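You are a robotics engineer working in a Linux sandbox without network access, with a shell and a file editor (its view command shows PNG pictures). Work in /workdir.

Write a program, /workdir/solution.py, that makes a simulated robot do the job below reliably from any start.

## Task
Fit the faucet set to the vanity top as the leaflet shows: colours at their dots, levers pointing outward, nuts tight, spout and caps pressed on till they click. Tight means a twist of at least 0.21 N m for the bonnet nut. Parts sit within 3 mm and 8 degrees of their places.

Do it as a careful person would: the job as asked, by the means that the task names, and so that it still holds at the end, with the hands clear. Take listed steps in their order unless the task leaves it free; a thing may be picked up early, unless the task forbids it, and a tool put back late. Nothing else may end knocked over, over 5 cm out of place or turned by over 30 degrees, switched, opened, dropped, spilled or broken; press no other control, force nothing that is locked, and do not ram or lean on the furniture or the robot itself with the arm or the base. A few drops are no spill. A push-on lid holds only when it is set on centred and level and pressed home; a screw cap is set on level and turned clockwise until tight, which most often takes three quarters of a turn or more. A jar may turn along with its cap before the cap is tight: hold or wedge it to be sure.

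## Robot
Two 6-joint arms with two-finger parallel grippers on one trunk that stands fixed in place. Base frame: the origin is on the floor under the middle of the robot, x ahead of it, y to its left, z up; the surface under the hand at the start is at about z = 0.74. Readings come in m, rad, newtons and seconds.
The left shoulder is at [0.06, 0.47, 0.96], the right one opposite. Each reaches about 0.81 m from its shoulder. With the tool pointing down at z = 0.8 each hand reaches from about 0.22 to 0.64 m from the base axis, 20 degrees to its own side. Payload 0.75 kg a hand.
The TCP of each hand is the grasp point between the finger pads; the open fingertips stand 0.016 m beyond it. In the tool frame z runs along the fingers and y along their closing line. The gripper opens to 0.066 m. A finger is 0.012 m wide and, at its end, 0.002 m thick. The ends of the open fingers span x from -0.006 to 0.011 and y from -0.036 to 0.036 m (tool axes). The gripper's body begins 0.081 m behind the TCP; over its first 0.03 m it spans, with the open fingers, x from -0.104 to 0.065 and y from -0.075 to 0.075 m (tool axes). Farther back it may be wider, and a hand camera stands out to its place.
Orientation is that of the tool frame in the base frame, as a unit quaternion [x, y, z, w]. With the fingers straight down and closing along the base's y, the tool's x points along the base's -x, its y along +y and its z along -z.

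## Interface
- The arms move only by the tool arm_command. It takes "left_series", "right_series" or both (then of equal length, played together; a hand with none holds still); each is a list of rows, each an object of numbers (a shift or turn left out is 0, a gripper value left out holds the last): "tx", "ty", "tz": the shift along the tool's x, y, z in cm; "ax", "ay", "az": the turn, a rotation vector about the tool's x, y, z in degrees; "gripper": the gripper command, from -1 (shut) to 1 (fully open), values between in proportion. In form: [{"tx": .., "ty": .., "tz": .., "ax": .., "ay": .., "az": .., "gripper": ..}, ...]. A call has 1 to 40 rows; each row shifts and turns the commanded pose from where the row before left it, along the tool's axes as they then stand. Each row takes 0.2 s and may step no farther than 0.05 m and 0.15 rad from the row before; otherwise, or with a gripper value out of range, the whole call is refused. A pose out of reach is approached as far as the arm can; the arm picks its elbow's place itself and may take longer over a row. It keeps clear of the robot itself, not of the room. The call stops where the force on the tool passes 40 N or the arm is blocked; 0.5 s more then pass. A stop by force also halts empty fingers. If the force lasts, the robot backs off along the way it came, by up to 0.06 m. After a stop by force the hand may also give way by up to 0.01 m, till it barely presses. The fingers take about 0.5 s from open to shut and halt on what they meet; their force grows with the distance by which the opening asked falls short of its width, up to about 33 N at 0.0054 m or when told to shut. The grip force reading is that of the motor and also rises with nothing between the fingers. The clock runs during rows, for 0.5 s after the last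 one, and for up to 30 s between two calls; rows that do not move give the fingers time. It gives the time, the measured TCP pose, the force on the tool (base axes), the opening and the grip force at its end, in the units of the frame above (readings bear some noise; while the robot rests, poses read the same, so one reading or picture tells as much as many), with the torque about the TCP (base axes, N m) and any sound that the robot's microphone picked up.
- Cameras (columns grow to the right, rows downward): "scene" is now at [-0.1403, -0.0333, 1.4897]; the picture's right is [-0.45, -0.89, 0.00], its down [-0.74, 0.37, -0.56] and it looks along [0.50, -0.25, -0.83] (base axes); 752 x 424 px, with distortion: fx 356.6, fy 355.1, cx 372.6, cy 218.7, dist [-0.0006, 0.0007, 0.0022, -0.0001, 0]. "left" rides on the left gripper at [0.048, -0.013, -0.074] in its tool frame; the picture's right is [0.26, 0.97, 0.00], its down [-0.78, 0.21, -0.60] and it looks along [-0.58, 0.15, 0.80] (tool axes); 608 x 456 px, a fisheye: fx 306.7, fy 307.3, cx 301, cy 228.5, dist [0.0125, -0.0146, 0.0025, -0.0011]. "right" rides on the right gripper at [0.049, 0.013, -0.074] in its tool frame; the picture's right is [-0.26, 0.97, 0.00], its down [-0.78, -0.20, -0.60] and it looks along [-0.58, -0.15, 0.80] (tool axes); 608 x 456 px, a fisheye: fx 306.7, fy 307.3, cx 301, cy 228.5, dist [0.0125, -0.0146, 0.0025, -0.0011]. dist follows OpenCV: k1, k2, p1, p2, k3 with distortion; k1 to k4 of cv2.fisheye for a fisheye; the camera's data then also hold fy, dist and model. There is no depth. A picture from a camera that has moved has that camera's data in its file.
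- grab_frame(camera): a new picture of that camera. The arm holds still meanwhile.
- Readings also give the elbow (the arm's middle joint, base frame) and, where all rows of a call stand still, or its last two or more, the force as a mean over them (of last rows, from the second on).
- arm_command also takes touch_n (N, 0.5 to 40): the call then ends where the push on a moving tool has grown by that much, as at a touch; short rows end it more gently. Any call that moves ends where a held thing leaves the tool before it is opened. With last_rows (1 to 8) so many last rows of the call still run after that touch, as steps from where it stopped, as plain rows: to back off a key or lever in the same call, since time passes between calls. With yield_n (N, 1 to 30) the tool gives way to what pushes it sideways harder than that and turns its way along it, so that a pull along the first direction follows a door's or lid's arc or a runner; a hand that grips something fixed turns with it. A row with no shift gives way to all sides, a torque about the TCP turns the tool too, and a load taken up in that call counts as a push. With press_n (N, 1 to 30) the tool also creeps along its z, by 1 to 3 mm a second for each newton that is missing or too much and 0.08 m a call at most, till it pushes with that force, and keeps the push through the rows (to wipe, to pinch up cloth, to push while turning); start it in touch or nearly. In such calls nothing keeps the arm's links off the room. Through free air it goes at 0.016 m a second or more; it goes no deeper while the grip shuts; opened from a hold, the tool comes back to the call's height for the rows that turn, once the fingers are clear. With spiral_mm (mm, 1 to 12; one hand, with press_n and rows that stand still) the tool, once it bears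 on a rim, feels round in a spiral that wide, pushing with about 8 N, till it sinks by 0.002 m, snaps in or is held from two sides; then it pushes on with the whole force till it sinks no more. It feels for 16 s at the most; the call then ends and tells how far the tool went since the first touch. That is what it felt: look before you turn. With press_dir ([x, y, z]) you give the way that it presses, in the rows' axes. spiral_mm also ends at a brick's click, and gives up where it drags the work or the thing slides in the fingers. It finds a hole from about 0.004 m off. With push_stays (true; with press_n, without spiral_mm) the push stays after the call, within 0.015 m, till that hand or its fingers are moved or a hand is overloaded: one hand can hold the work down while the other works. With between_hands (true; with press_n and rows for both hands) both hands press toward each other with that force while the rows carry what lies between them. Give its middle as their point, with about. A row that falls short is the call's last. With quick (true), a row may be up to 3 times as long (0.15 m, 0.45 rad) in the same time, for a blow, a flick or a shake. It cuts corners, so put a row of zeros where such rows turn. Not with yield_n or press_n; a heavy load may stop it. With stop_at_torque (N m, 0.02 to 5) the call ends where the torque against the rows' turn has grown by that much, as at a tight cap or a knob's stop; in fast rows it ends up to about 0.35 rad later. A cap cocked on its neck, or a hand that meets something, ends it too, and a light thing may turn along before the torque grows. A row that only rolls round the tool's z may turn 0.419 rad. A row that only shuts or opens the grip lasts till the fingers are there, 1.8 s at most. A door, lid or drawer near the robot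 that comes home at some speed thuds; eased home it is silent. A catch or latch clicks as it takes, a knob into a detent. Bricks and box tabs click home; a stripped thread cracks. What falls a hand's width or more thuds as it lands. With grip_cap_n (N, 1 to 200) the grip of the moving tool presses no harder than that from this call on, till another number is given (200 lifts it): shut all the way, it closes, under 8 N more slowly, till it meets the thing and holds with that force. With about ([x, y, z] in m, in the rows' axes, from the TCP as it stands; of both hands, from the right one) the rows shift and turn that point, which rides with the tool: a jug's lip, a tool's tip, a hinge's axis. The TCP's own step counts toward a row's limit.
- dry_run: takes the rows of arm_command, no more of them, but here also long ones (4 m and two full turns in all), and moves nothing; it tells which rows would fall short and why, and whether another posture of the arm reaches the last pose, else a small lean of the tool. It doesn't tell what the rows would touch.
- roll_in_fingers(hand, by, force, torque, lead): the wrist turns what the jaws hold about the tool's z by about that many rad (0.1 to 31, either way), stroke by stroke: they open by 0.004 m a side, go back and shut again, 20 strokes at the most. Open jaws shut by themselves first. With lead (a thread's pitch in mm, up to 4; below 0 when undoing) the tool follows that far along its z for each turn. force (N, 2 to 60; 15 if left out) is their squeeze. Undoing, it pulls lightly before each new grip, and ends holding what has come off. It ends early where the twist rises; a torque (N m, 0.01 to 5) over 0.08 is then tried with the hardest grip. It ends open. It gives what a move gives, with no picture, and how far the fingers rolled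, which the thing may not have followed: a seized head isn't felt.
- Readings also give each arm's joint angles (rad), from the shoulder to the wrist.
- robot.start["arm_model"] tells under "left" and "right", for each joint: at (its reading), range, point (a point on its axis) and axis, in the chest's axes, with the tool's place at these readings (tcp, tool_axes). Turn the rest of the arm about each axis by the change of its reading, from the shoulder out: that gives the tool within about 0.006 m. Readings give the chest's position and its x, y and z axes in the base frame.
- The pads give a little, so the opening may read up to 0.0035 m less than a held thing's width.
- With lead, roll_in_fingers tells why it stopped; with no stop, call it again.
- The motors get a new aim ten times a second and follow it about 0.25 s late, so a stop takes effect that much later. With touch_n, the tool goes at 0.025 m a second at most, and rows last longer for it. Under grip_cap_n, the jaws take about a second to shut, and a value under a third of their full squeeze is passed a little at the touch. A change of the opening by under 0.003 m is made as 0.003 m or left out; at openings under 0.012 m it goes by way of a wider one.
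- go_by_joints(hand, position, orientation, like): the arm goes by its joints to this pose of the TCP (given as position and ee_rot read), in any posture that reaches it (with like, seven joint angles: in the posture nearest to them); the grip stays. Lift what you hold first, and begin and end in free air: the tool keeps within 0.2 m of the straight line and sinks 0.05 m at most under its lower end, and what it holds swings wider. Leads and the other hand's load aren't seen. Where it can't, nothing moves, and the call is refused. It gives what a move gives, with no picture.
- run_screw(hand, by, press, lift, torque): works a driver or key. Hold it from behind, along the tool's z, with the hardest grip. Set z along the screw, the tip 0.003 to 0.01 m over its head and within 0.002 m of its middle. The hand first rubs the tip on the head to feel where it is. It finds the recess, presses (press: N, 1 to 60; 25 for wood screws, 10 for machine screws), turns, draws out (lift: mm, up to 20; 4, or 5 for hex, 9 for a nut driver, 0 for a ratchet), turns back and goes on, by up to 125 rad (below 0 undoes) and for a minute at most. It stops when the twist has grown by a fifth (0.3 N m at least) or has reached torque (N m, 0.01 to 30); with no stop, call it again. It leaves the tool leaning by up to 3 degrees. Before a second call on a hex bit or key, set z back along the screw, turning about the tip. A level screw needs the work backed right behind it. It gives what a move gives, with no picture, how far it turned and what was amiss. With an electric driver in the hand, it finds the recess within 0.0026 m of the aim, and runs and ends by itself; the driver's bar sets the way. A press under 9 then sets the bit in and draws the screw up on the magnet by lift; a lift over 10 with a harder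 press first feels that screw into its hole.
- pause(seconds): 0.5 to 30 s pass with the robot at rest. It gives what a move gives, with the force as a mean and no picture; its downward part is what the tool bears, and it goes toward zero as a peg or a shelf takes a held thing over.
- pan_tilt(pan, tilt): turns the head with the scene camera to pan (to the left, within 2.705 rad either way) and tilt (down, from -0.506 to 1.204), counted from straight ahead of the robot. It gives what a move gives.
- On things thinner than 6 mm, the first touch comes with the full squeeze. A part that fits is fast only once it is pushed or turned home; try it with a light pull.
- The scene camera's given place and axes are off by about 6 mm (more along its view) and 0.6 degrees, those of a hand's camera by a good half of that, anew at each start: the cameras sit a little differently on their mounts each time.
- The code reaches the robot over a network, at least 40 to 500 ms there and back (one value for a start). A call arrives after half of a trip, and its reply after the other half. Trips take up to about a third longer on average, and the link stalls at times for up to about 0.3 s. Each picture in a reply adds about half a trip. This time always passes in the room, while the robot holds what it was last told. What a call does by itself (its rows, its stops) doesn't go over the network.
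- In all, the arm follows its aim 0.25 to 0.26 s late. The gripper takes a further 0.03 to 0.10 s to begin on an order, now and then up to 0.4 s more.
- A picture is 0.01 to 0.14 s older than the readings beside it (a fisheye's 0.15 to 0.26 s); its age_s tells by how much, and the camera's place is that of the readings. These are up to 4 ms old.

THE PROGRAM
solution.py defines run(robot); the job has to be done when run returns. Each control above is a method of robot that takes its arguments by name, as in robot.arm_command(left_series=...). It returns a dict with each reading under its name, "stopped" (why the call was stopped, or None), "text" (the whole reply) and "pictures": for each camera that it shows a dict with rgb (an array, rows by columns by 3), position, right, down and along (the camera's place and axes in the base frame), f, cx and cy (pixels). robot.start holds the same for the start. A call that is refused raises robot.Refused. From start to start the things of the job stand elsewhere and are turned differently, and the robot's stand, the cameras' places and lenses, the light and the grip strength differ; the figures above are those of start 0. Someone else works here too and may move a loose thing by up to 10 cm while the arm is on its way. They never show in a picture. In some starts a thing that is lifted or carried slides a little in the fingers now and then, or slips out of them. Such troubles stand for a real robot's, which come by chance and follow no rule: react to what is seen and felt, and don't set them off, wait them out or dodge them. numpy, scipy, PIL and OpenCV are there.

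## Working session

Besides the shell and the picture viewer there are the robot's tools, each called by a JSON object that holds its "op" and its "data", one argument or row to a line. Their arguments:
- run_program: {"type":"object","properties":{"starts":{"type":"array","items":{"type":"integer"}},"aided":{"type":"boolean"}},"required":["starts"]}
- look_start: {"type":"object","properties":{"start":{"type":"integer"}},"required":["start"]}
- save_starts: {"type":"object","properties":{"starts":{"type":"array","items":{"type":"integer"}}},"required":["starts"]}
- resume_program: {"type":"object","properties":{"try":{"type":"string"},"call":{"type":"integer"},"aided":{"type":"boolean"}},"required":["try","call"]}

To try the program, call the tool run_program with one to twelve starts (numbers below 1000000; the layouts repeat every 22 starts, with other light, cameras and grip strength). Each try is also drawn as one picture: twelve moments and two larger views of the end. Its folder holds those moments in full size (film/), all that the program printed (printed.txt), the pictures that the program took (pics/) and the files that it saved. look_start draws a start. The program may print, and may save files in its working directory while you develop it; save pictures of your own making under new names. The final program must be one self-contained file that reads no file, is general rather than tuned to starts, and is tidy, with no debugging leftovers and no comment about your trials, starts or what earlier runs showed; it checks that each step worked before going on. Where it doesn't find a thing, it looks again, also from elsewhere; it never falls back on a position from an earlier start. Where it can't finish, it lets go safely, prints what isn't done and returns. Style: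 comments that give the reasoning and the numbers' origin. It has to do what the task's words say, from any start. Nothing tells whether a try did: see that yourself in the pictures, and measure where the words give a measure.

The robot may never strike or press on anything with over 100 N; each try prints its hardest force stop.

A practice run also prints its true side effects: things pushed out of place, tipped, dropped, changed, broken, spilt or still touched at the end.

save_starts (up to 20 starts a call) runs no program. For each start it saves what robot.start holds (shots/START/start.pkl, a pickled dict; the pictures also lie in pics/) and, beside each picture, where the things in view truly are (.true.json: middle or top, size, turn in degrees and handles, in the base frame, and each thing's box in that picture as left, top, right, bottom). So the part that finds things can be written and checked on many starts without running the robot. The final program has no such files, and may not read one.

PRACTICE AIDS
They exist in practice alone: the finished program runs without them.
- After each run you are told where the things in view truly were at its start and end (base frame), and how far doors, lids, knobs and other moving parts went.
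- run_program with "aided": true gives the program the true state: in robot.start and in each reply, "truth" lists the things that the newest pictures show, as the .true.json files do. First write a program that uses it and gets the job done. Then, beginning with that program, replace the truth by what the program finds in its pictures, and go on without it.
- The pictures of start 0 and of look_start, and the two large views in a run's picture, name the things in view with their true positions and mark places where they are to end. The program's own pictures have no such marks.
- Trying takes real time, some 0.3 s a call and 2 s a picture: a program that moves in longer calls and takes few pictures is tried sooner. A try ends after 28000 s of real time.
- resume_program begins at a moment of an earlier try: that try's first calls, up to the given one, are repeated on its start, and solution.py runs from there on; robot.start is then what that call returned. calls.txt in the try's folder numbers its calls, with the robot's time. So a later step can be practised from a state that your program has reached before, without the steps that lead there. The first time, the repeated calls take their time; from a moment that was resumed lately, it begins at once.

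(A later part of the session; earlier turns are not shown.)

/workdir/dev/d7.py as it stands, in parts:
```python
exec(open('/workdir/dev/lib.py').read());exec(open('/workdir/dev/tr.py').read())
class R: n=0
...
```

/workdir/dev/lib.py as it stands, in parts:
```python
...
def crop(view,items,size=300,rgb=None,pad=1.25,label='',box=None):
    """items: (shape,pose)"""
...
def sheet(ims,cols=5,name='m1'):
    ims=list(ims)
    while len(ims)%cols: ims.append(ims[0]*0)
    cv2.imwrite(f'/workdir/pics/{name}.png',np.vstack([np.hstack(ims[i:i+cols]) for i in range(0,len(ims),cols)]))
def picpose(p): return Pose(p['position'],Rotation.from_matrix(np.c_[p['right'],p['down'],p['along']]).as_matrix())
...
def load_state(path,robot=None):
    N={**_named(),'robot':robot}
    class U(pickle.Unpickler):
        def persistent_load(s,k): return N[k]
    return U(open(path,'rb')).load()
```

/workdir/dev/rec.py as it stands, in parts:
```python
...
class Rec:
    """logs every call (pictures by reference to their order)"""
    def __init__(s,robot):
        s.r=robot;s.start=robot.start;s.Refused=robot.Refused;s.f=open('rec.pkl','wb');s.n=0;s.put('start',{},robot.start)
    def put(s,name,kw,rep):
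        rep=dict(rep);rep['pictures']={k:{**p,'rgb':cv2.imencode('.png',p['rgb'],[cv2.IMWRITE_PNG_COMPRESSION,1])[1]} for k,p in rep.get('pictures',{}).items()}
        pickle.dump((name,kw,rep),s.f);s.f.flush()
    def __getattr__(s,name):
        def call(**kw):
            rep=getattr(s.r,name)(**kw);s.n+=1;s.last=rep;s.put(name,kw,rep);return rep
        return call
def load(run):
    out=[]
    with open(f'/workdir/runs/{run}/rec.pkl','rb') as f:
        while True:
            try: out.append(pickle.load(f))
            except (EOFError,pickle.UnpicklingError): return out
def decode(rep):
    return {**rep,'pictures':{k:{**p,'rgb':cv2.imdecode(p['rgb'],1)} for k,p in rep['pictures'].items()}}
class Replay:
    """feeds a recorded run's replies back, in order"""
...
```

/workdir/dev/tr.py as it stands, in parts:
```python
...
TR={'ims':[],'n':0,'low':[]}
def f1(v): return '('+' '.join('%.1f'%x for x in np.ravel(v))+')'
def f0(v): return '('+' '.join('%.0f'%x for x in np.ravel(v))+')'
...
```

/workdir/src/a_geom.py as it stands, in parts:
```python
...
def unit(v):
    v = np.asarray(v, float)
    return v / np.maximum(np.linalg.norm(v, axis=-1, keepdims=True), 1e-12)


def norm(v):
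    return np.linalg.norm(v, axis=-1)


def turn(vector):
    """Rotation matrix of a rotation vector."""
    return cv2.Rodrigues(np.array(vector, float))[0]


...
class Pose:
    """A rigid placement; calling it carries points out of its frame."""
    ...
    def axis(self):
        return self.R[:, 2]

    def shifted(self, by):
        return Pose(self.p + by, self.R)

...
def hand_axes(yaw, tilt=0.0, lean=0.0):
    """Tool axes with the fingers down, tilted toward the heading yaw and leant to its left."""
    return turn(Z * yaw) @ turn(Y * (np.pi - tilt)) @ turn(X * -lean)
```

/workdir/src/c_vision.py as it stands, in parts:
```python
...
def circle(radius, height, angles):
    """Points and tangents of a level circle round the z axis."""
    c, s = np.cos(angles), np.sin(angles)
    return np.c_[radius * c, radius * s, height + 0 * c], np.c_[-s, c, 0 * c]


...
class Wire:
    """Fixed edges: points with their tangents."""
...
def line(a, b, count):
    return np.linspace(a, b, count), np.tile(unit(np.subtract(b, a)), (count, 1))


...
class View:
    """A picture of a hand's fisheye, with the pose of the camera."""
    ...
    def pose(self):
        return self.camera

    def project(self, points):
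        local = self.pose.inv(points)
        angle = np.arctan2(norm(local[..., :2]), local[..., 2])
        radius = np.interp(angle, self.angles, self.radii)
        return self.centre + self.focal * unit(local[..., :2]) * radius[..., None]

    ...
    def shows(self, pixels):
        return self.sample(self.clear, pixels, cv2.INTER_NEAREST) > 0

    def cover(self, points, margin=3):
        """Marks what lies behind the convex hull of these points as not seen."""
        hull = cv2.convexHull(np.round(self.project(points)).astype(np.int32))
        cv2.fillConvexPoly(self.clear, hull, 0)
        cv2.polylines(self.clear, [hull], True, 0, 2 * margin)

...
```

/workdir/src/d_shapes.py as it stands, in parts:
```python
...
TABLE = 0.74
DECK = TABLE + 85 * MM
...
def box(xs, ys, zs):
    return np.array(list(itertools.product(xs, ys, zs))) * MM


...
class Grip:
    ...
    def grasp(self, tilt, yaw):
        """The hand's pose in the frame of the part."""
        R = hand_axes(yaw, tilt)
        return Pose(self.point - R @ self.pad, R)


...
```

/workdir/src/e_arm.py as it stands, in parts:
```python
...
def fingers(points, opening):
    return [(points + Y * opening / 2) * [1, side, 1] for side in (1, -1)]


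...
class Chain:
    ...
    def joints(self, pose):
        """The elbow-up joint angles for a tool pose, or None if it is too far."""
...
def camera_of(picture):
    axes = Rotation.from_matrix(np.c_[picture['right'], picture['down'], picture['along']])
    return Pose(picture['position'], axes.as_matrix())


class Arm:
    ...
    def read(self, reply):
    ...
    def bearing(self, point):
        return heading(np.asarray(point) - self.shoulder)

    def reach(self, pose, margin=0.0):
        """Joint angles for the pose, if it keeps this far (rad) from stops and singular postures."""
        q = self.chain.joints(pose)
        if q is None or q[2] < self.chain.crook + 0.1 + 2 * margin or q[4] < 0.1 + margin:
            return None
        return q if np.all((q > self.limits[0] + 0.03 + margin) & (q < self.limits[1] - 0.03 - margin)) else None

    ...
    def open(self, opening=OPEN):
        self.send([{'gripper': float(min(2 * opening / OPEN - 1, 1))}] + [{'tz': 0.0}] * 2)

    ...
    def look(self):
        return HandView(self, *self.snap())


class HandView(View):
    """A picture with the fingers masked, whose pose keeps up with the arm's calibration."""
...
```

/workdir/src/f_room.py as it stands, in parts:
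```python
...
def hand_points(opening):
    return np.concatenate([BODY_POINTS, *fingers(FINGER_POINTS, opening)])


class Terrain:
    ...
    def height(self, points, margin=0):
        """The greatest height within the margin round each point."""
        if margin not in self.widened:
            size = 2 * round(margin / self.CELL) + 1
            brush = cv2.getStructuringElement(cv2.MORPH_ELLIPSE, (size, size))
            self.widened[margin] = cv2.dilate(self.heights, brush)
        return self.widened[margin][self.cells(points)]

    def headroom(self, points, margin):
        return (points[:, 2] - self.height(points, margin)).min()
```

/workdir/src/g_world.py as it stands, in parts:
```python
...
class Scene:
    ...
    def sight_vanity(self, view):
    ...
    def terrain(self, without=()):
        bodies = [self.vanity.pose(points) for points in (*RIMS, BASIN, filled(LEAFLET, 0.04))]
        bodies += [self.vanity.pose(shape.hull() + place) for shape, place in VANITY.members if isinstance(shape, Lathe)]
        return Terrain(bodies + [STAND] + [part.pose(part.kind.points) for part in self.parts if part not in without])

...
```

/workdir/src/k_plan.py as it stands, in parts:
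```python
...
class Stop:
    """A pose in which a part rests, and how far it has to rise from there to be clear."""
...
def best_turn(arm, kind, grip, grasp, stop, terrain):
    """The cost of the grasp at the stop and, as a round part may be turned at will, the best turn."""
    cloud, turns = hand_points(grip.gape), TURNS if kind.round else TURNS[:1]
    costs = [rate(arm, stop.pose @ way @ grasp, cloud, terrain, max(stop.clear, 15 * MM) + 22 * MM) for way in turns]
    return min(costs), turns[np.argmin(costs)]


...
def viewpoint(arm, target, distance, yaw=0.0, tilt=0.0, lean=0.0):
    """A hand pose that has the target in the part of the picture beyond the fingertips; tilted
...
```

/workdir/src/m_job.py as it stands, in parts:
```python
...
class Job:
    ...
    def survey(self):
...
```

View /workdir/runs/021_start18/film.png

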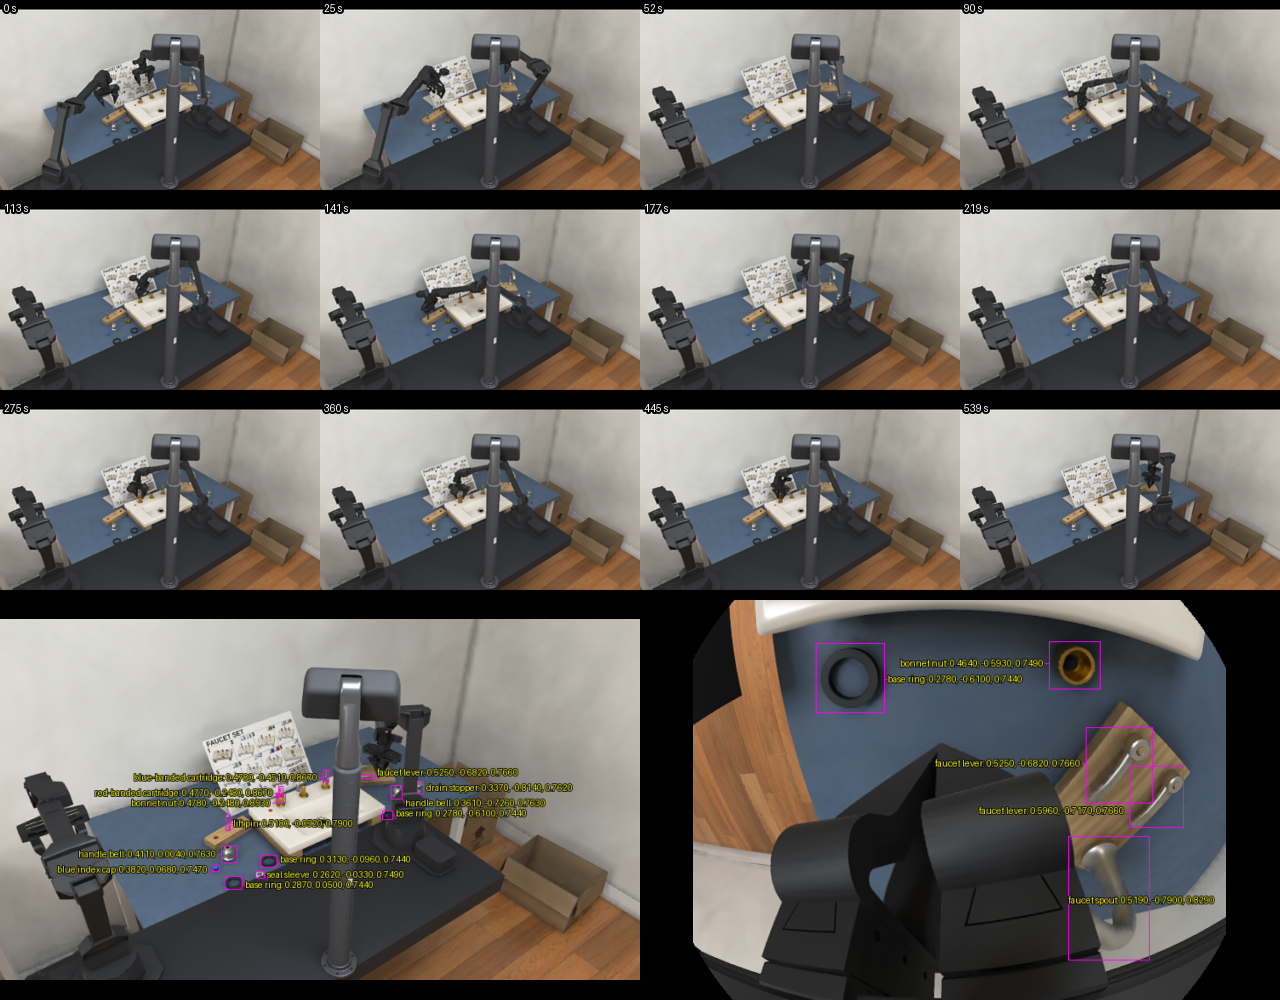

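```bash
cd /workdir && cat > dev/e2.py <<'E'
# replays runs and collects the in-hand views with the prior held pose
exec(open('/workdir/dev/lib.py').read())
import rec
OUT=[]
def trace(w,*a):
    if w=='hand':
        v,t,m=a;arm=v.arm
        pic=rec.decode(R.L[R.n][2])['pictures'][arm.side]
        OUT.append(dict(run=run,n=R.n,kind=t.kind.name,pic=pic,mount=(arm.mount.p,arm.mount.R),held=(arm.held.p,arm.held.R),opening=v.opening,pad=arm.grip.pad,side=arm.side))
    if w=='done':
        job=a[0];job.right.open();job.scene.sight_vanity(job.right.look())
for run in sys.argv[2:]:
    R=rec.Replay(run)
    try:
        job=Job(R);job.survey()
        for step in STEPS: job.fit(*step)
    except Exception as e: print(run,R.n,repr(e))
pickle.dump(OUT,open(sys.argv[1],'wb'));print(len(OUT))
E
time python3 dev/e2.py dev/hand021.pkl 021_start18 021_start0 021_start1 021_start4
cat > dev/e3.py <<'E'
exec(open('/workdir/dev/lib.py').read())
def hv(o):
    v=View(o['pic'],Pose(*o['mount']))
    for c in fingers(FINGER_BLADE,o['opening'])+fingers(FINGER_ROOT,o['opening']): v.cover(c)
    return v
if __name__=='__main__':
  ims=[]
  for o in pickle.load(open('dev/hand021.pkl','rb')):
    if 'cart' not in o['kind']: continue
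    v=hv(o);h=Pose(*o['held']);print(o['run'],o['n'],o['side'],o['mount'][0]*1000)
    ims.append(crop(v,[(CARTRIDGE_SHAPE,h)],380,label='%s %d'%(o['run'],o['n']),pad=1.1))
  sheet(ims[:8],4)
E
python3 dev/e3.py
```

```text
021_start18 269 Trouble('the right hand was stopped: stopped in row 4 (right hand): the held thing left the tool; the commanded pose is now the measured one')
021_start0 258 Trouble('no way was found to carry the bonnet nut')
021_start1 64 Trouble('the red cartridge is not where it was')
021_start4 166 Trouble('no way was found to carry the bonnet nut')
13
021_start18 46 right [ 50.38  17.52 -81.87]
021_start18 77 right [ 50.38  17.52 -81.87]
021_start0 46 right [ 46.94  15.47 -77.71]
021_start0 79 left [ 52.82  -8.25 -77.23]
021_start0 101 right [ 46.94  15.47 -77.71]
021_start1 48 left [ 43.67 -11.58 -74.62]
021_start4 47 left [ 50.12 -10.95 -77.02]
021_start4 70 right [ 47.5   11.46 -72.41]
021_start4 84 right [ 47.5   11.46 -72.41]
021_start4 117 left [ 50.12 -10.95 -77.02]
021_start4 141 right [ 47.5   11.46 -72.41]
real	1m6.308s
user	1m6.023s
sys	0m0.537s
```

View /workdir/pics/m1.png

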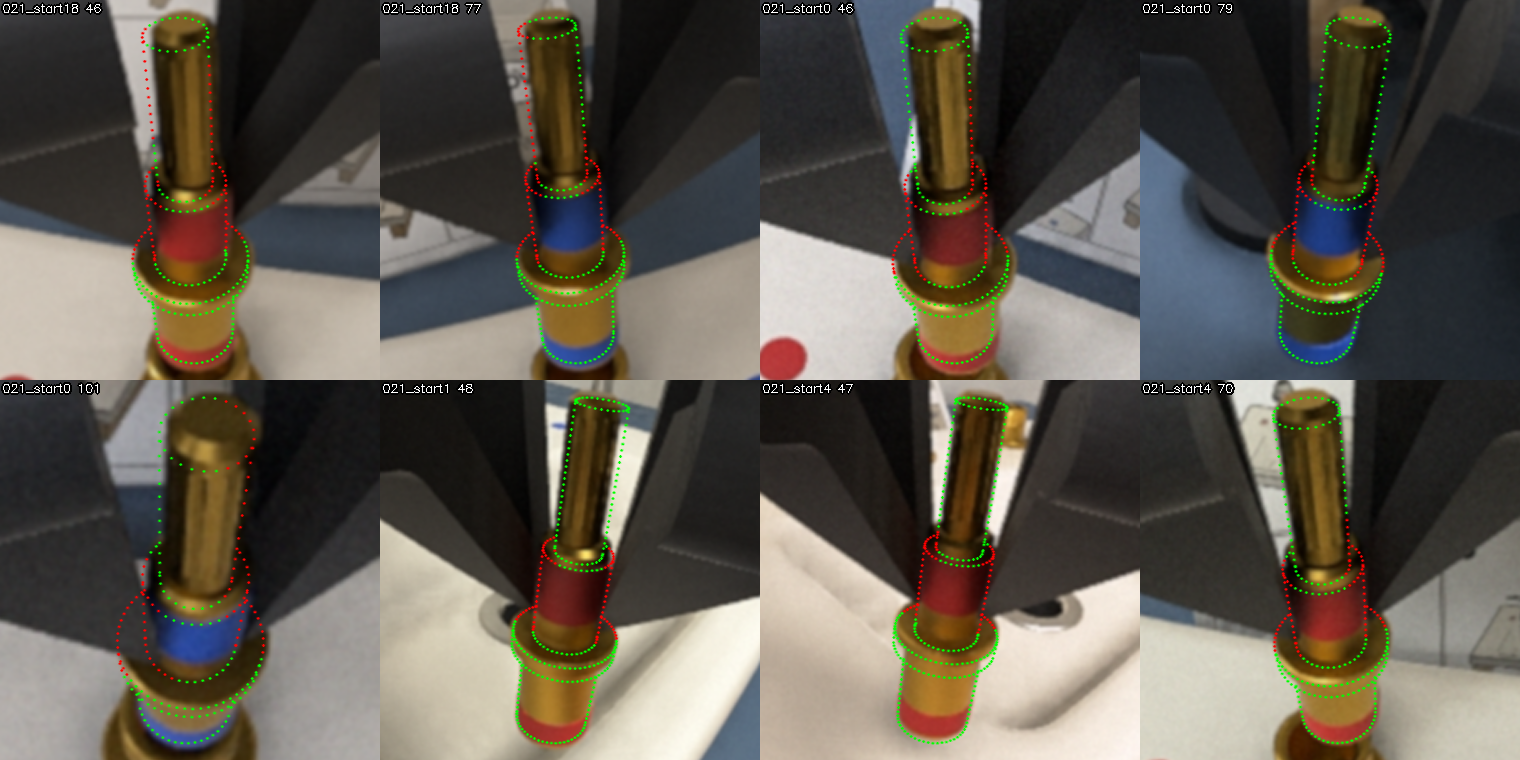

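```bash
cd /workdir && cat > dev/e4.py <<'E'
exec(open('/workdir/dev/lib.py').read());exec(open('/workdir/dev/tr.py').read())
class R: n=0
TR['r']=R
for f,step in (('runs/021_start0/done_258.pkl',3),('runs/021_start4/done_166.pkl',2)):
    job=load_state(f);kind,place=STEPS[step];fit=FITS[kind];home=job.scene.vanity.pose@Pose(place+Z*fit.home)
    part=min((p for p in job.scene.parts if p.kind is kind and not p.fitted),key=lambda p:norm(p.pose.p-home.p));g=Stop(home.shifted(Z * (fit.rest - fit.home)), fit.clear - fit.rest)
    T=job.scene.terrain([part]);grip=GRIPS[kind];a=job.right;print(a.limits,a.chain.crook)
    for tilt in sorted(grip.tilts):
        gr=grip.grasp(tilt,0);h=part.pose.p;b=a.bearing(h)
        print('%3.0f'%(tilt/DEG),best_turn(a,kind,grip,gr,Stop(part.pose),T)[0],best_turn(a,kind,grip,gr,g,T)[0],a.chain.joints(Pose(h,turn(Z*b))@gr),a.chain.joints(Pose(g.pose.p+Z*(g.clear+.022),turn(Z*a.bearing(g.pose.p)))@gr))
E
python3 dev/e4.py
```

```text
[[-3.05 -1.82  0.03 -3.05 -1.83 -3.05]
 [ 3.05  1.22  3.11  3.05  2.2   3.05]] 0.19601999653182323
-32 inf 0.2315658682603745 [-0.37  0.42  2.4  -0.01  0.86  0.01] [ 0.19  0.5   1.36 -0.02  1.82  0.01]
-24 inf 0.20066959549577562 [-0.37  0.33  2.5  -0.01  0.71  0.01] [ 0.19  0.4   1.47 -0.02  1.67  0.02]
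-16 inf 0.20052121374314186 [-0.37  0.25  2.6  -0.01  0.55  0.01] [ 0.19  0.3   1.59 -0.02  1.51  0.02]
 -8 inf 0.20039799470012998 [-0.37  0.17  2.7  -0.01  0.39  0.01] [ 0.2   0.2   1.7  -0.02  1.35  0.02]
  0 inf 0.20030878852645712 [-0.37  0.12  2.8  -0.01  0.2   0.01] [ 0.2   0.11  1.82 -0.02  1.19  0.02]
  8 inf 0.20029170967609874 [-0.37  0.09  2.9   0.13 -0.01 -0.13] [ 0.2   0.03  1.94 -0.02  1.02  0.02]
 16 inf 0.2004669290886651 None [ 0.2  -0.06  2.05 -0.02  0.84  0.02]
 24 inf 0.20123685130896105 None [ 0.2  -0.13  2.17 -0.02  0.66  0.02]
 32 inf 0.25271407078716207 None [ 0.2  -0.19  2.28 -0.03  0.47  0.02]
 40 inf 0.5135499226178732 None [ 0.2  -0.23  2.39 -0.03  0.26  0.03]
 48 inf 0.6409773075164711 None [ 0.2  -0.25  2.49 -0.09  0.04  0.09]
[[-3.05 -1.82  0.03 -3.05 -1.83 -3.05]
 [ 3.05  1.22  3.11  3.05  2.2   3.05]] 0.19598969362792978
-32 inf 0.5150795243254382 None None
-24 inf 0.583470445056862 None None
-16 inf 0.8424375835808819 None None
 -8 inf 1.8612353686505676 None None
  0 inf inf None None
  8 inf inf None None
 16 inf 0.4755707278334637 [0.79 1.26 0.44 0.06 1.14 0.01] [0.53 0.76 0.79 0.07 1.29 0.02]
 24 inf 0.2047339433228328 [0.79 1.08 0.85 0.07 0.78 0.01] [0.53 0.63 1.06 0.07 1.02 0.01]
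 32 inf 0.20075521245711572 [0.79 1.   1.07 0.07 0.5  0.  ] [0.53 0.54 1.26 0.07 0.76 0.01]
 40 inf 0.21861066787270592 [ 0.78  0.95  1.23  0.09  0.25 -0.02] [0.53 0.48 1.43 0.08 0.52 0.  ]
 48 inf 0.4634310396667549 [ 0.78  0.93  1.35  0.74  0.01 -0.66] [ 0.53  0.44  1.57  0.1   0.28 -0.02]
```

```bash
cd /workdir && cat > dev/e4.py <<'E'
exec(open('/workdir/dev/lib.py').read());exec(open('/workdir/dev/tr.py').read())
job=load_state('runs/021_start0/done_258.pkl')
for p in job.scene.parts: print(p.kind.name,f0(p.pose.p*1000),f1(p.pose.axis[:2]/DEG))
part=[p for p in job.scene.parts if p.kind is NUT and not p.fitted][0];T=job.scene.terrain([part]);g=GRIPS[NUT]
for w in TURNS[:24:3]:
    P=(part.pose@w@g.grasp(-16*DEG,0))(hand_points(g.gape));d=P[:,2]-T.height(P,2*MM);print(f1(d.min()*1000),f0(P[d.argmin()]*1000),job.right.chain.joints(part.pose@w@g.grasp(-16*DEG,0)))
L=rec.load('021_start0')
print({tuple(x['centre']) for n,k,r in L[:40] for x in r.get('truth',[]) if 'nut' in x['name']})
print([x for x in L[9][2]['truth'] if 'centre' not in x or x['name'] in ('vanity top','leaflet','drilled block','peg board')],[x['name'] for x in L[9][2]['truth']])
E
python3 dev/e4.py
```

```text
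peg board (557 -644 740) (0.0 -0.1)
lever (526 -570 758) (-0.1 -0.2)
lever (606 -580 758) (-0.2 -0.0)
spout (592 -711 758) (-0.7 -0.1)
drilled block (484 39 740) (-0.2 -0.2)
red cartridge (422 -198 831) (-0.1 0.0)
lift pin (485 39 746) (-0.1 -0.2)
blue cartridge (422 -401 831) (-0.0 -0.0)
red cap (228 -690 740) (0.1 -0.0)
blue cap (328 167 740) (-0.1 0.1)
bonnet nut (422 -198 844) (0.0 -0.0)
bonnet nut (204 -527 740) (0.1 -0.2)
base ring (232 -35 740) (0.0 -0.4)
base ring (224 99 740) (0.2 0.2)
base ring (288 -549 740) (-0.1 -0.1)
handle bell (356 66 740) (0.3 -0.2)
handle bell (334 -662 740) (0.3 0.2)
drain stopper (336 -769 740) (0.3 0.0)
seal sleeve (288 76 740) (-0.4 0.1)
(-82.4) (204 -503 743) [-0.27  0.24  2.61 -0.15  0.54 -0.14]
(-74.8) (192 -501 750) [-0.07  0.21  2.7  -0.5   0.45 -0.39]
(-68.7) (234 -513 756) [ 0.03  0.16  2.85 -1.14  0.29 -0.42]
(-82.5) (220 -510 743) None
(-82.4) (203 -503 743) None
(-79.8) (193 -504 745) [-0.78  0.16  2.85  1.16  0.3   0.43]
(-56.3) (178 -524 744) [-0.68  0.21  2.7   0.5   0.45  0.41]
(-82.5) (221 -511 743) [-0.49  0.24  2.61  0.14  0.54  0.16]
{(0.209, -0.528, 0.749), (0.362, -0.069, 0.749)}
[] ['red-banded cartridge', 'handle bell', 'faucet lever', 'blue-banded cartridge', 'handle bell', 'faucet lever', 'base ring', 'base ring', 'base ring', 'seal sleeve', 'lift pin', 'drain stopper', 'bonnet nut', 'red index cap', 'bonnet nut', 'blue index cap']
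```

```bash
cd /workdir && cat dev/d5.py | head -8; cat > dev/e4.py <<'E'
exec(open('/workdir/dev/lib.py').read());exec(open('/workdir/dev/tr.py').read())
job=load_state('runs/021_start0/done_33.pkl');L=rec.load('021_start0')
part=min([p for p in job.scene.parts if p.kind is NUT],key=lambda p:p.pose.p[1]);ims=[]
a=job.right
for n in range(34):
    if L[n][0]=='grab_frame' and L[n][1]['camera']=='right':
        pic=rec.decode(L[n][2])['pictures']['right'];v=HandView(a,pic,a.nominal.joints(camera_of(pic)@a.read_mount.inv),.066)
        c=v.project(part.pose.p);print(n,c,v.pose.p)
        W=Wire(line((.175,-.7,.8),(.175,-.3,.8),60),line((.175,-.7,.74),(.175,-.3,.74),60));V=Wire(line(CORNERS[1],CORNERS[2],80),line(CORNERS[2],CORNERS[3],60))
        ims.append(crop(v,[(NUT.shape,part.pose),(W,Pose()),(V,job.scene.vanity.pose)],380,label=str(n),box=(*c,110)))
sheet(ims,4)
E
python3 dev/e4.py
```

```text
exec(open('/workdir/dev/lib.py').read())
import rec
def view_at(run,state,n,side='right'):
    job=load_state(f'runs/{run}/{state}.pkl');a=getattr(job,side);L=rec.load(run)
    w=[l[2][side+'_gripper_width'] for l in L[:n+1] if side+'_gripper_width' in l[2]][-1]
    p=rec.decode(L[n][2])['pictures'][side];v=HandView(a,p,a.nominal.joints(camera_of(p)@a.read_mount.inv),w);v.raw=p['rgb'];return job,v
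if __name__=='__main__':
    obs=[]
3 [ 68.04 -42.03] [ 0.38 -0.18  1.15]
5 [104.71  52.92] [ 0.31 -0.25  1.18]
7 [ 242.93 -126.71] [ 0.3  -0.33  1.11]
9 [365.54 -64.46] [ 0.37 -0.49  1.15]
27 [328.93  37.67] [ 0.24 -0.58  1.08]
29 [173.98 -40.38] [ 0.45 -0.59  1.09]
31 [ 309.74 -147.19] [ 0.47 -0.71  1.09]
33 [305.04 -66.35] [ 0.27 -0.72  1.09]
```

View /workdir/pics/m1.png

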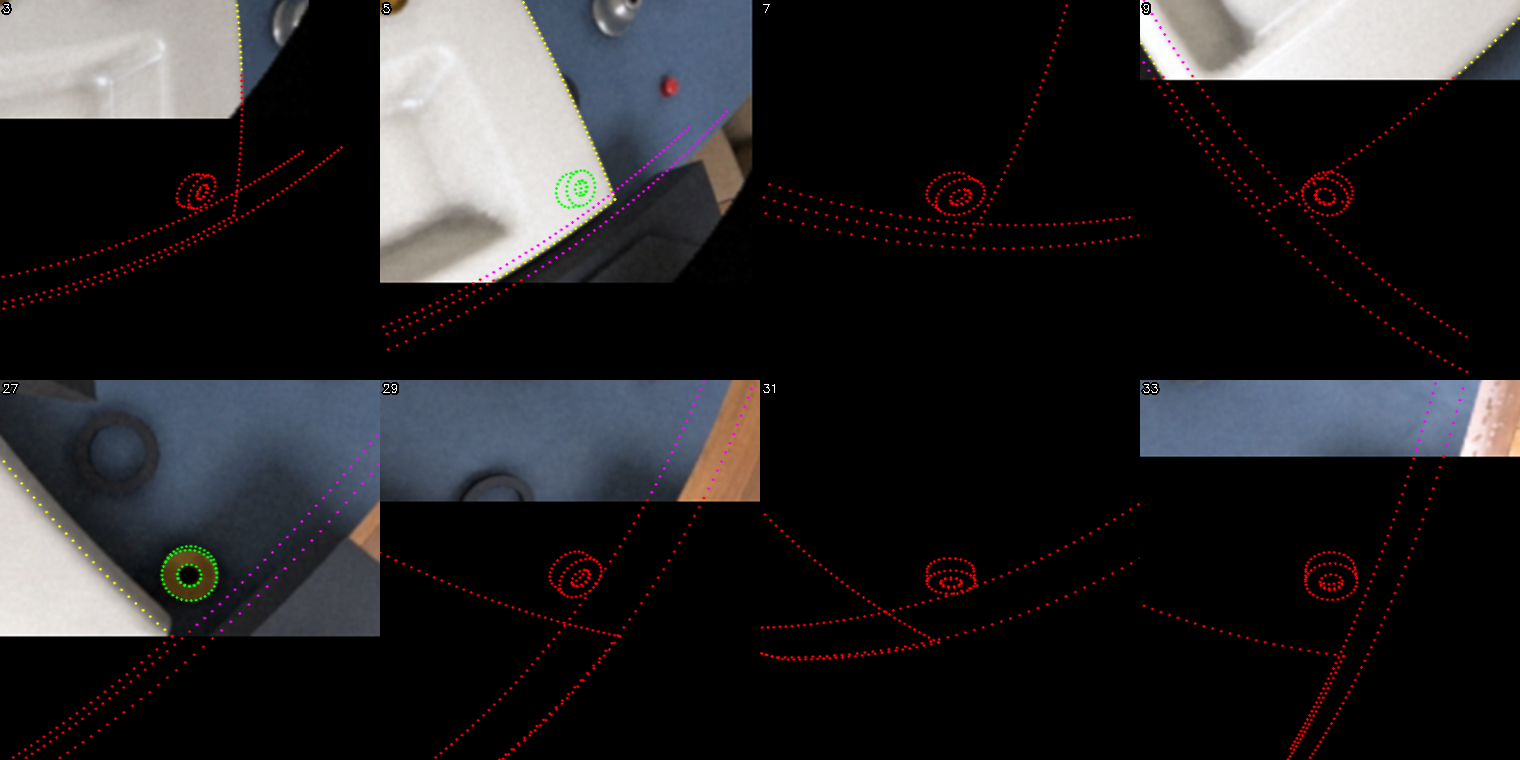

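```bash
cd /workdir && cat > dev/e4.py <<'E'
exec(open('/workdir/dev/lib.py').read());exec(open('/workdir/dev/tr.py').read())
job=load_state('runs/021_start0/done_33.pkl');L=rec.load('021_start0')
ims=[]
for n in (27,18,12):
        a=getattr(job,L[n][1]['camera'])
        pic=rec.decode(L[n][2])['pictures'][a.side];v=HandView(a,pic,a.nominal.joints(camera_of(pic)@a.read_mount.inv),.066)
        W=Wire(line((.16,-.7,.74),(.16,.6,.74),160));W2=Wire(line((.15,-.7,.74),(.15,.6,.74),160));print(v.pose.p)
        ims.append(crop(v,[(W,Pose()),(W2,Pose())],700,rgb=255*(pic['rgb']/255)**.55,label=str(n),box=(304,150,260))[200:])
p=rec.decode(L[0][2])['pictures']['scene'];c=picpose(p);im=(255*(p['rgb']/255)**.55).astype(np.uint8)[:,:,::-1].copy()
for x,col in ((.16,(0,255,0)),(.15,(255,0,255))):
  for q in c.inv(np.linspace((x,-.7,.74),(x,.6,.74),60)): cv2.circle(im,(int(p['cx']+p['f']*q[0]/q[2]),int(p['cy']+p['fy']*q[1]/q[2])),1,col,-1)
ims.append(cv2.copyMakeBorder(im[:,:700],0,76,0,0,0))
sheet(ims,2)
E
python3 dev/e4.py
```

```text
[ 0.24 -0.58  1.08]
[0.23 0.04 1.09]
[0.22 0.03 1.1 ]
```

View /workdir/pics/m1.png

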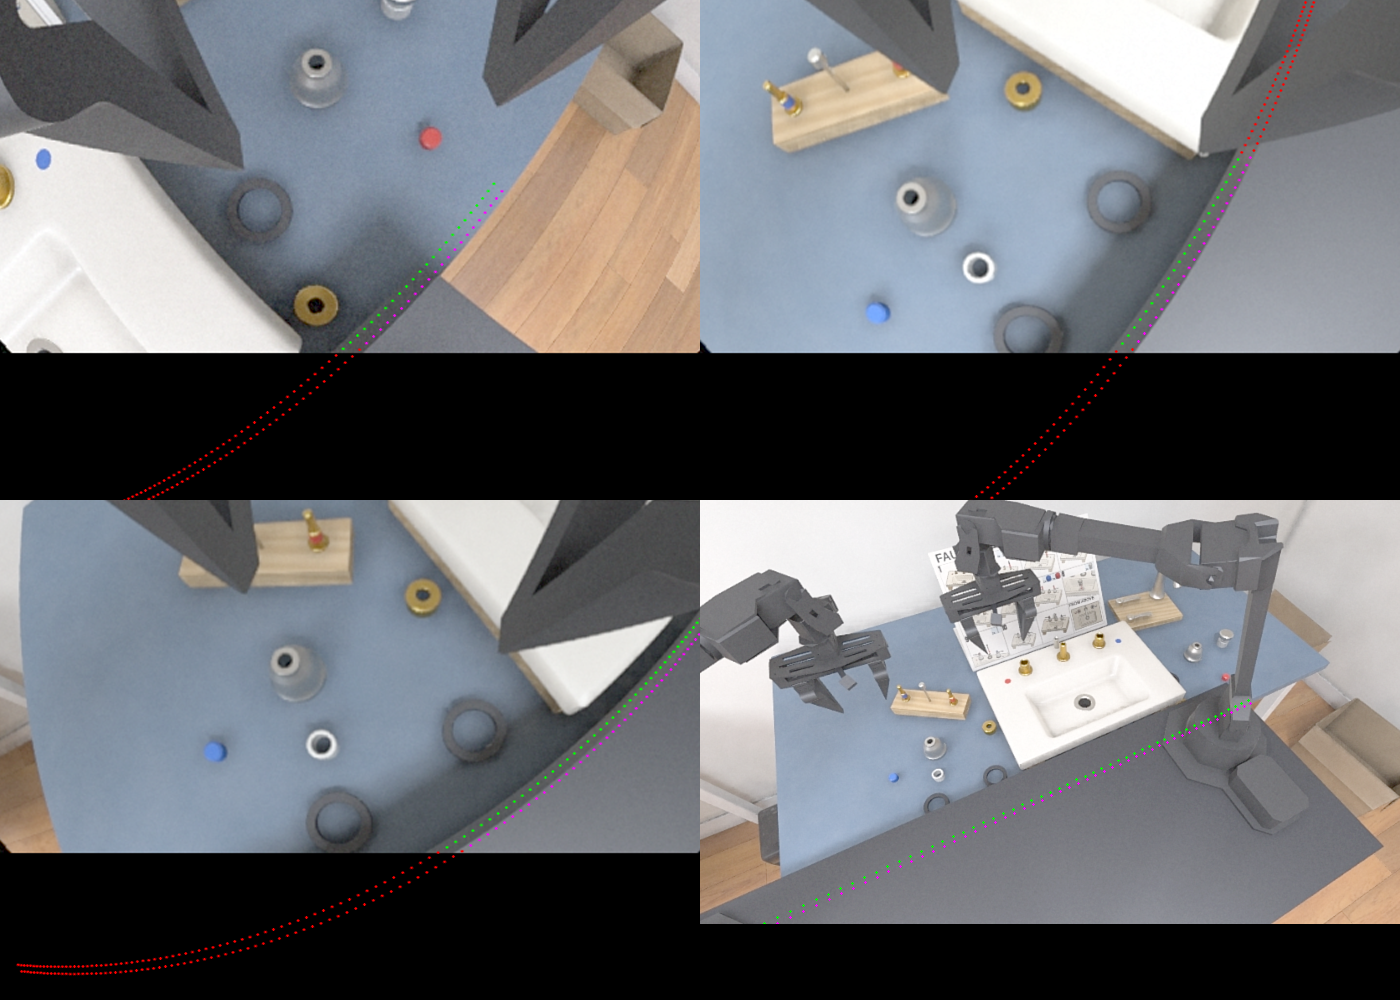

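```bash
cd /workdir && cat > dev/e4.py <<'E'
exec(open('/workdir/dev/lib.py').read());exec(open('/workdir/dev/tr.py').read())
job=load_state('runs/021_start0/done_258.pkl')
STAND=box((-300,177),(-625,625),(740,860))
part=min([p for p in job.scene.parts if p.kind is NUT],key=lambda p:p.pose.p[1]);a=job.right;T=job.scene.terrain([part]);g=GRIPS[NUT]
for gape in (40,48):
  C=hand_points(gape*MM);res=[]
  for yaw in range(0,360,15):
    for tilt in range(-48,49,8):
      for lean in (0,10,-10,20,-20):
        R=hand_axes(yaw*DEG,tilt*DEG,lean*DEG);h=Pose(part.pose(g.point)+Z*abs(lean)*.3*MM-R@g.pad,R)
        q=a.reach(h,.04)
        if q is None or a.reach(h.shifted(Z*.04),.04) is None: continue
        m=max([0]+[m for m in (2,4,6,8) if T.headroom(h(C),m*MM)>0])
        if m: res.append((abs(lean),-m,yaw,tilt,lean,f1(q)))
  print(gape,len(res),*sorted(res)[:12],sep='\n')
E
python3 dev/e4.py
```

```text
40
0
48
0
```

```bash
cd /workdir && cat > dev/e4.py <<'E'
exec(open('/workdir/dev/lib.py').read());exec(open('/workdir/dev/tr.py').read())
job=load_state('runs/021_start18/done_33.pkl');L=rec.load('021_start18')
ims=[];V=job.scene.vanity.pose
for n in (22,24,31,33):
        a=getattr(job,L[n][1]['camera']);s=1 if a.side=='left' else -1
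        pic=rec.decode(L[n][2])['pictures'][a.side];v=HandView(a,pic,a.nominal.joints(camera_of(pic)@a.read_mount.inv),.066)
        W=Wire(*[line((-.228,s*.21,z),(.052,s*.21,z),50) for z in (-.085,-.0025)]);print(v.pose.p)
        ims.append(crop(v,[(W,V)],600,rgb=255*(pic['rgb']/255)**.55,label=str(n),pad=1.1))
sheet(ims,2)
T=pickle.load(open('dev/truth.pkl','rb'))
for s in range(22):
    print(s,len(T[s]),*['%s%s'%(t['name'].split()[-1],f0(np.array(t['centre'][:2])*1000)) for t in T[s] if t['centre'][0]<.26],[t['name'] for t in T[s]].count('bonnet nut'))
E
python3 dev/e4.py
```

```text
[0.45 0.15 1.06]
[0.32 0.09 1.09]
[ 0.47 -0.72  1.07]
[ 0.32 -0.77  1.08]
0 16 ring(238 -37) ring(230 96) cap(235 -691) 1
1 16 2
2 16 2
3 16 1
4 16 2
5 16 sleeve(240 108) 2
6 16 sleeve(247 24) cap(241 -636) 1
7 16 ring(256 -413) sleeve(240 153) 2
8 15 sleeve(250 34) cap(212 -631) 1
9 16 2
10 16 1
11 16 ring(245 110) cap(228 -642) 2
12 16 ring(259 -590) sleeve(255 -48) cap(249 -686) 2
13 16 stopper(255 -674) 1
14 16 2
15 16 ring(251 -552) sleeve(231 110) 1
16 16 1
17 16 sleeve(235 107) cap(233 -650) 1
18 16 cap(255 -767) 1
19 16 sleeve(236 -34) cap(245 -710) 2
20 16 ring(213 -30) sleeve(251 41) cap(219 -665) 1
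21 16 sleeve(239 51) stopper(254 -711) 1
```

View /workdir/pics/m1.png

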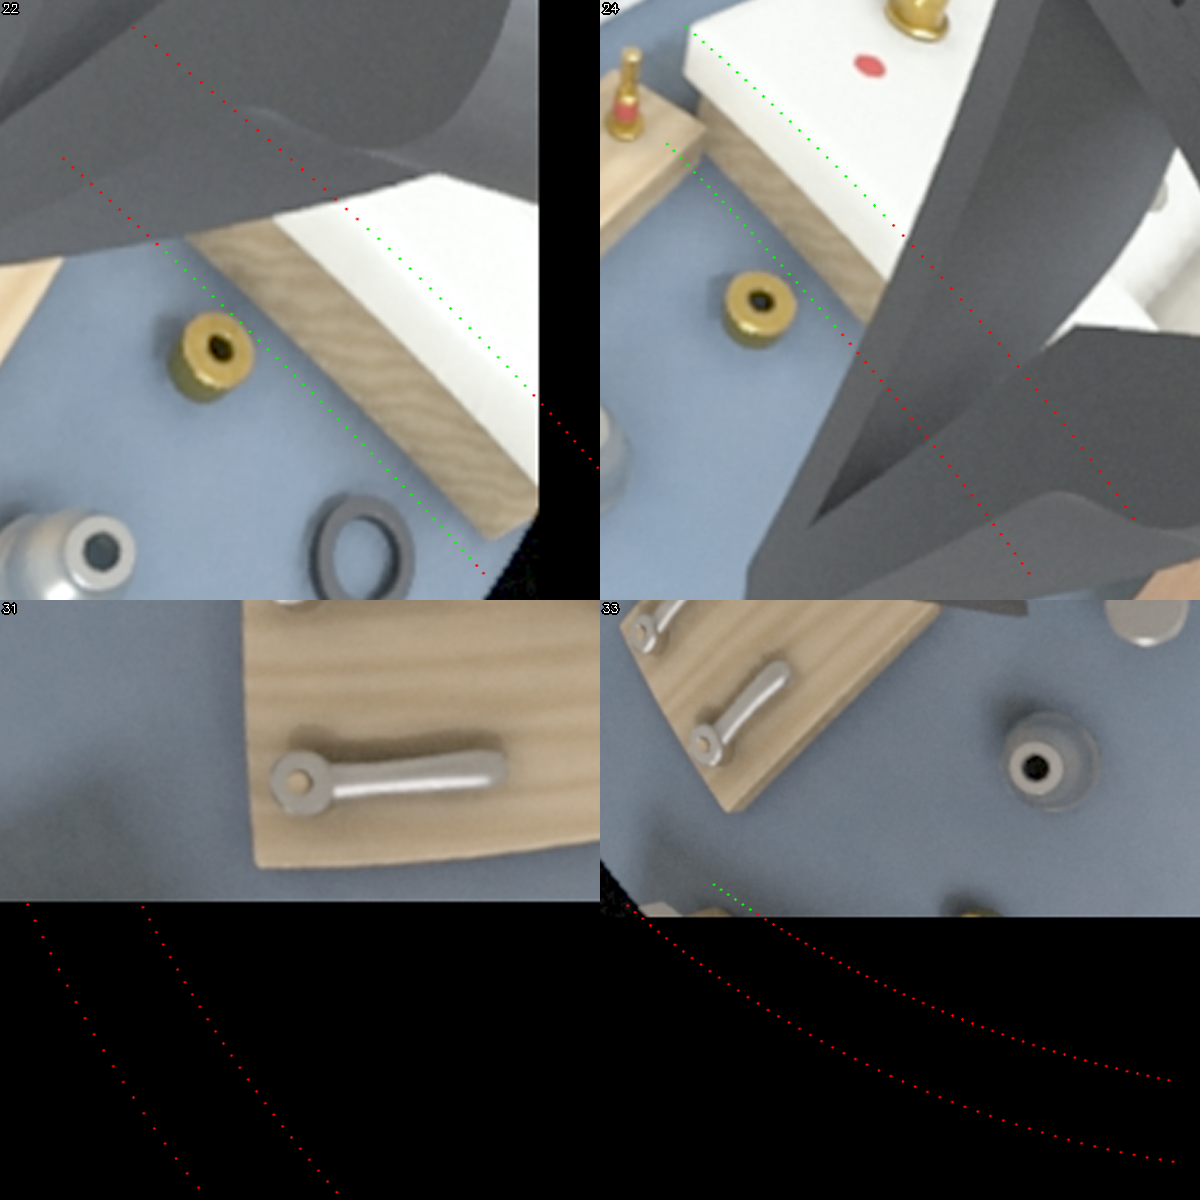

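```bash
cd /workdir && sed -i 's/^STAND = .*/STAND = box((-300, 178), (-625, 625), (740, 860))/' src/d_shapes.py && cat > dev/e5.py <<'E'
exec(open('/workdir/dev/lib.py').read());exec(open('/workdir/dev/tr.py').read())
job=load_state('runs/021_start18/done_33.pkl');L=rec.load('021_start18')
VS=[(.40,-.3),(.42,-.2),(.48,-.36),(.5,-.25),(.5,-.14),(.58,-.25),(.56,-.16)]
for a,n,s in ((job.left,22,1),(job.right,31,-1)):
    pic=rec.decode(L[n][2])['pictures'][a.side];v=HandView(a,pic,a.q,.066);v.clear=cv2.erode(v.clear,np.ones((41,41),np.uint8))
    G=box(range(-300,201,20),[s*y for y in range(225,560,20)],[-80])
    cands=list(itertools.product((-.24,-.17,-.1,-.03,.04),(.24,.3,.36,.42),(-60,-30,0,30,60),(-12,-24)));S=[]
    for x,y,yaw,tilt in cands:
        row=[]
        for vx,vy in VS:
            V=np.array([vx,vy,DECK]);P=G+V;P=P[P[:,0]>.195];t=V+(x,s*y,TABLE-DECK)
            h=viewpoint(a,t,.35,s*yaw*DEG,tilt*DEG)
            if h is None or abs(a.reach(h)[3])>1: row.append(np.full(len(P),-9));continue
            v.q=a.reach(h);v.chain=None;c=v.pose.p;d=c-P;e=P+d*(.08/d[:,2:])-V
            row.append(v.shows(v.project(P))*(unit(d)[:,2]>.68)*~((abs(e[:,1])<.215)&(e[:,0]>-.235)&(e[:,0]<.06))*((P+d*(.115/d[:,2:]))[:,0]>.19)*1)
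        S.append(np.concatenate(row))
    S=np.array(S);val=lambda c:np.array([0,.65,.93,1])[np.clip(c,0,3)].mean(-1)
    for N in (4,5):
      best=(0,)
      for rep in range(8):
        sel=list(np.random.randint(len(S),size=N))
        for it in range(4*N): i=it%N;sel[i]=val(S[sel].sum(0)-S[sel[i]]+S).argmax()
        c=S[sel].sum(0);best=max(best,(val(c),(c==0).mean(),(c==1).mean(),[cands[i] for i in sel]))
      print(a.side,best)
E
time python3 dev/e5.py
```

```text
left (np.float64(0.9495656634746921), np.float64(0.011627906976744186), np.float64(0.03146374829001368), [(-0.17, 0.42, 60, -24), (-0.17, 0.24, 60, -24), (-0.17, 0.3, 60, -24), (-0.1, 0.42, -30, -24)])
left (np.float64(0.9814056087551299), np.float64(0.002051983584131327), np.float64(0.014363885088919288), [(-0.17, 0.36, 60, -24), (-0.24, 0.3, 30, -24), (-0.17, 0.24, 60, -24), (-0.03, 0.42, 30, -24), (-0.03, 0.42, -30, -12)])
right (np.float64(0.9507387140902873), np.float64(0.004445964432284542), np.float64(0.042065663474692205), [(0.04, 0.3, 60, -12), (-0.1, 0.3, 30, -24), (-0.17, 0.42, -60, -24), (-0.1, 0.24, 0, -24)])
right (np.float64(0.9804206566347469), np.float64(0.0010259917920656635), np.float64(0.013337893296853625), [(-0.03, 0.24, 30, -24), (-0.17, 0.36, 0, -24), (-0.17, 0.42, -60, -24), (-0.17, 0.36, -60, -24), (-0.03, 0.3, 60, -24)])
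real	0m5.299s
user	0m4.842s
sys	0m0.627s
```

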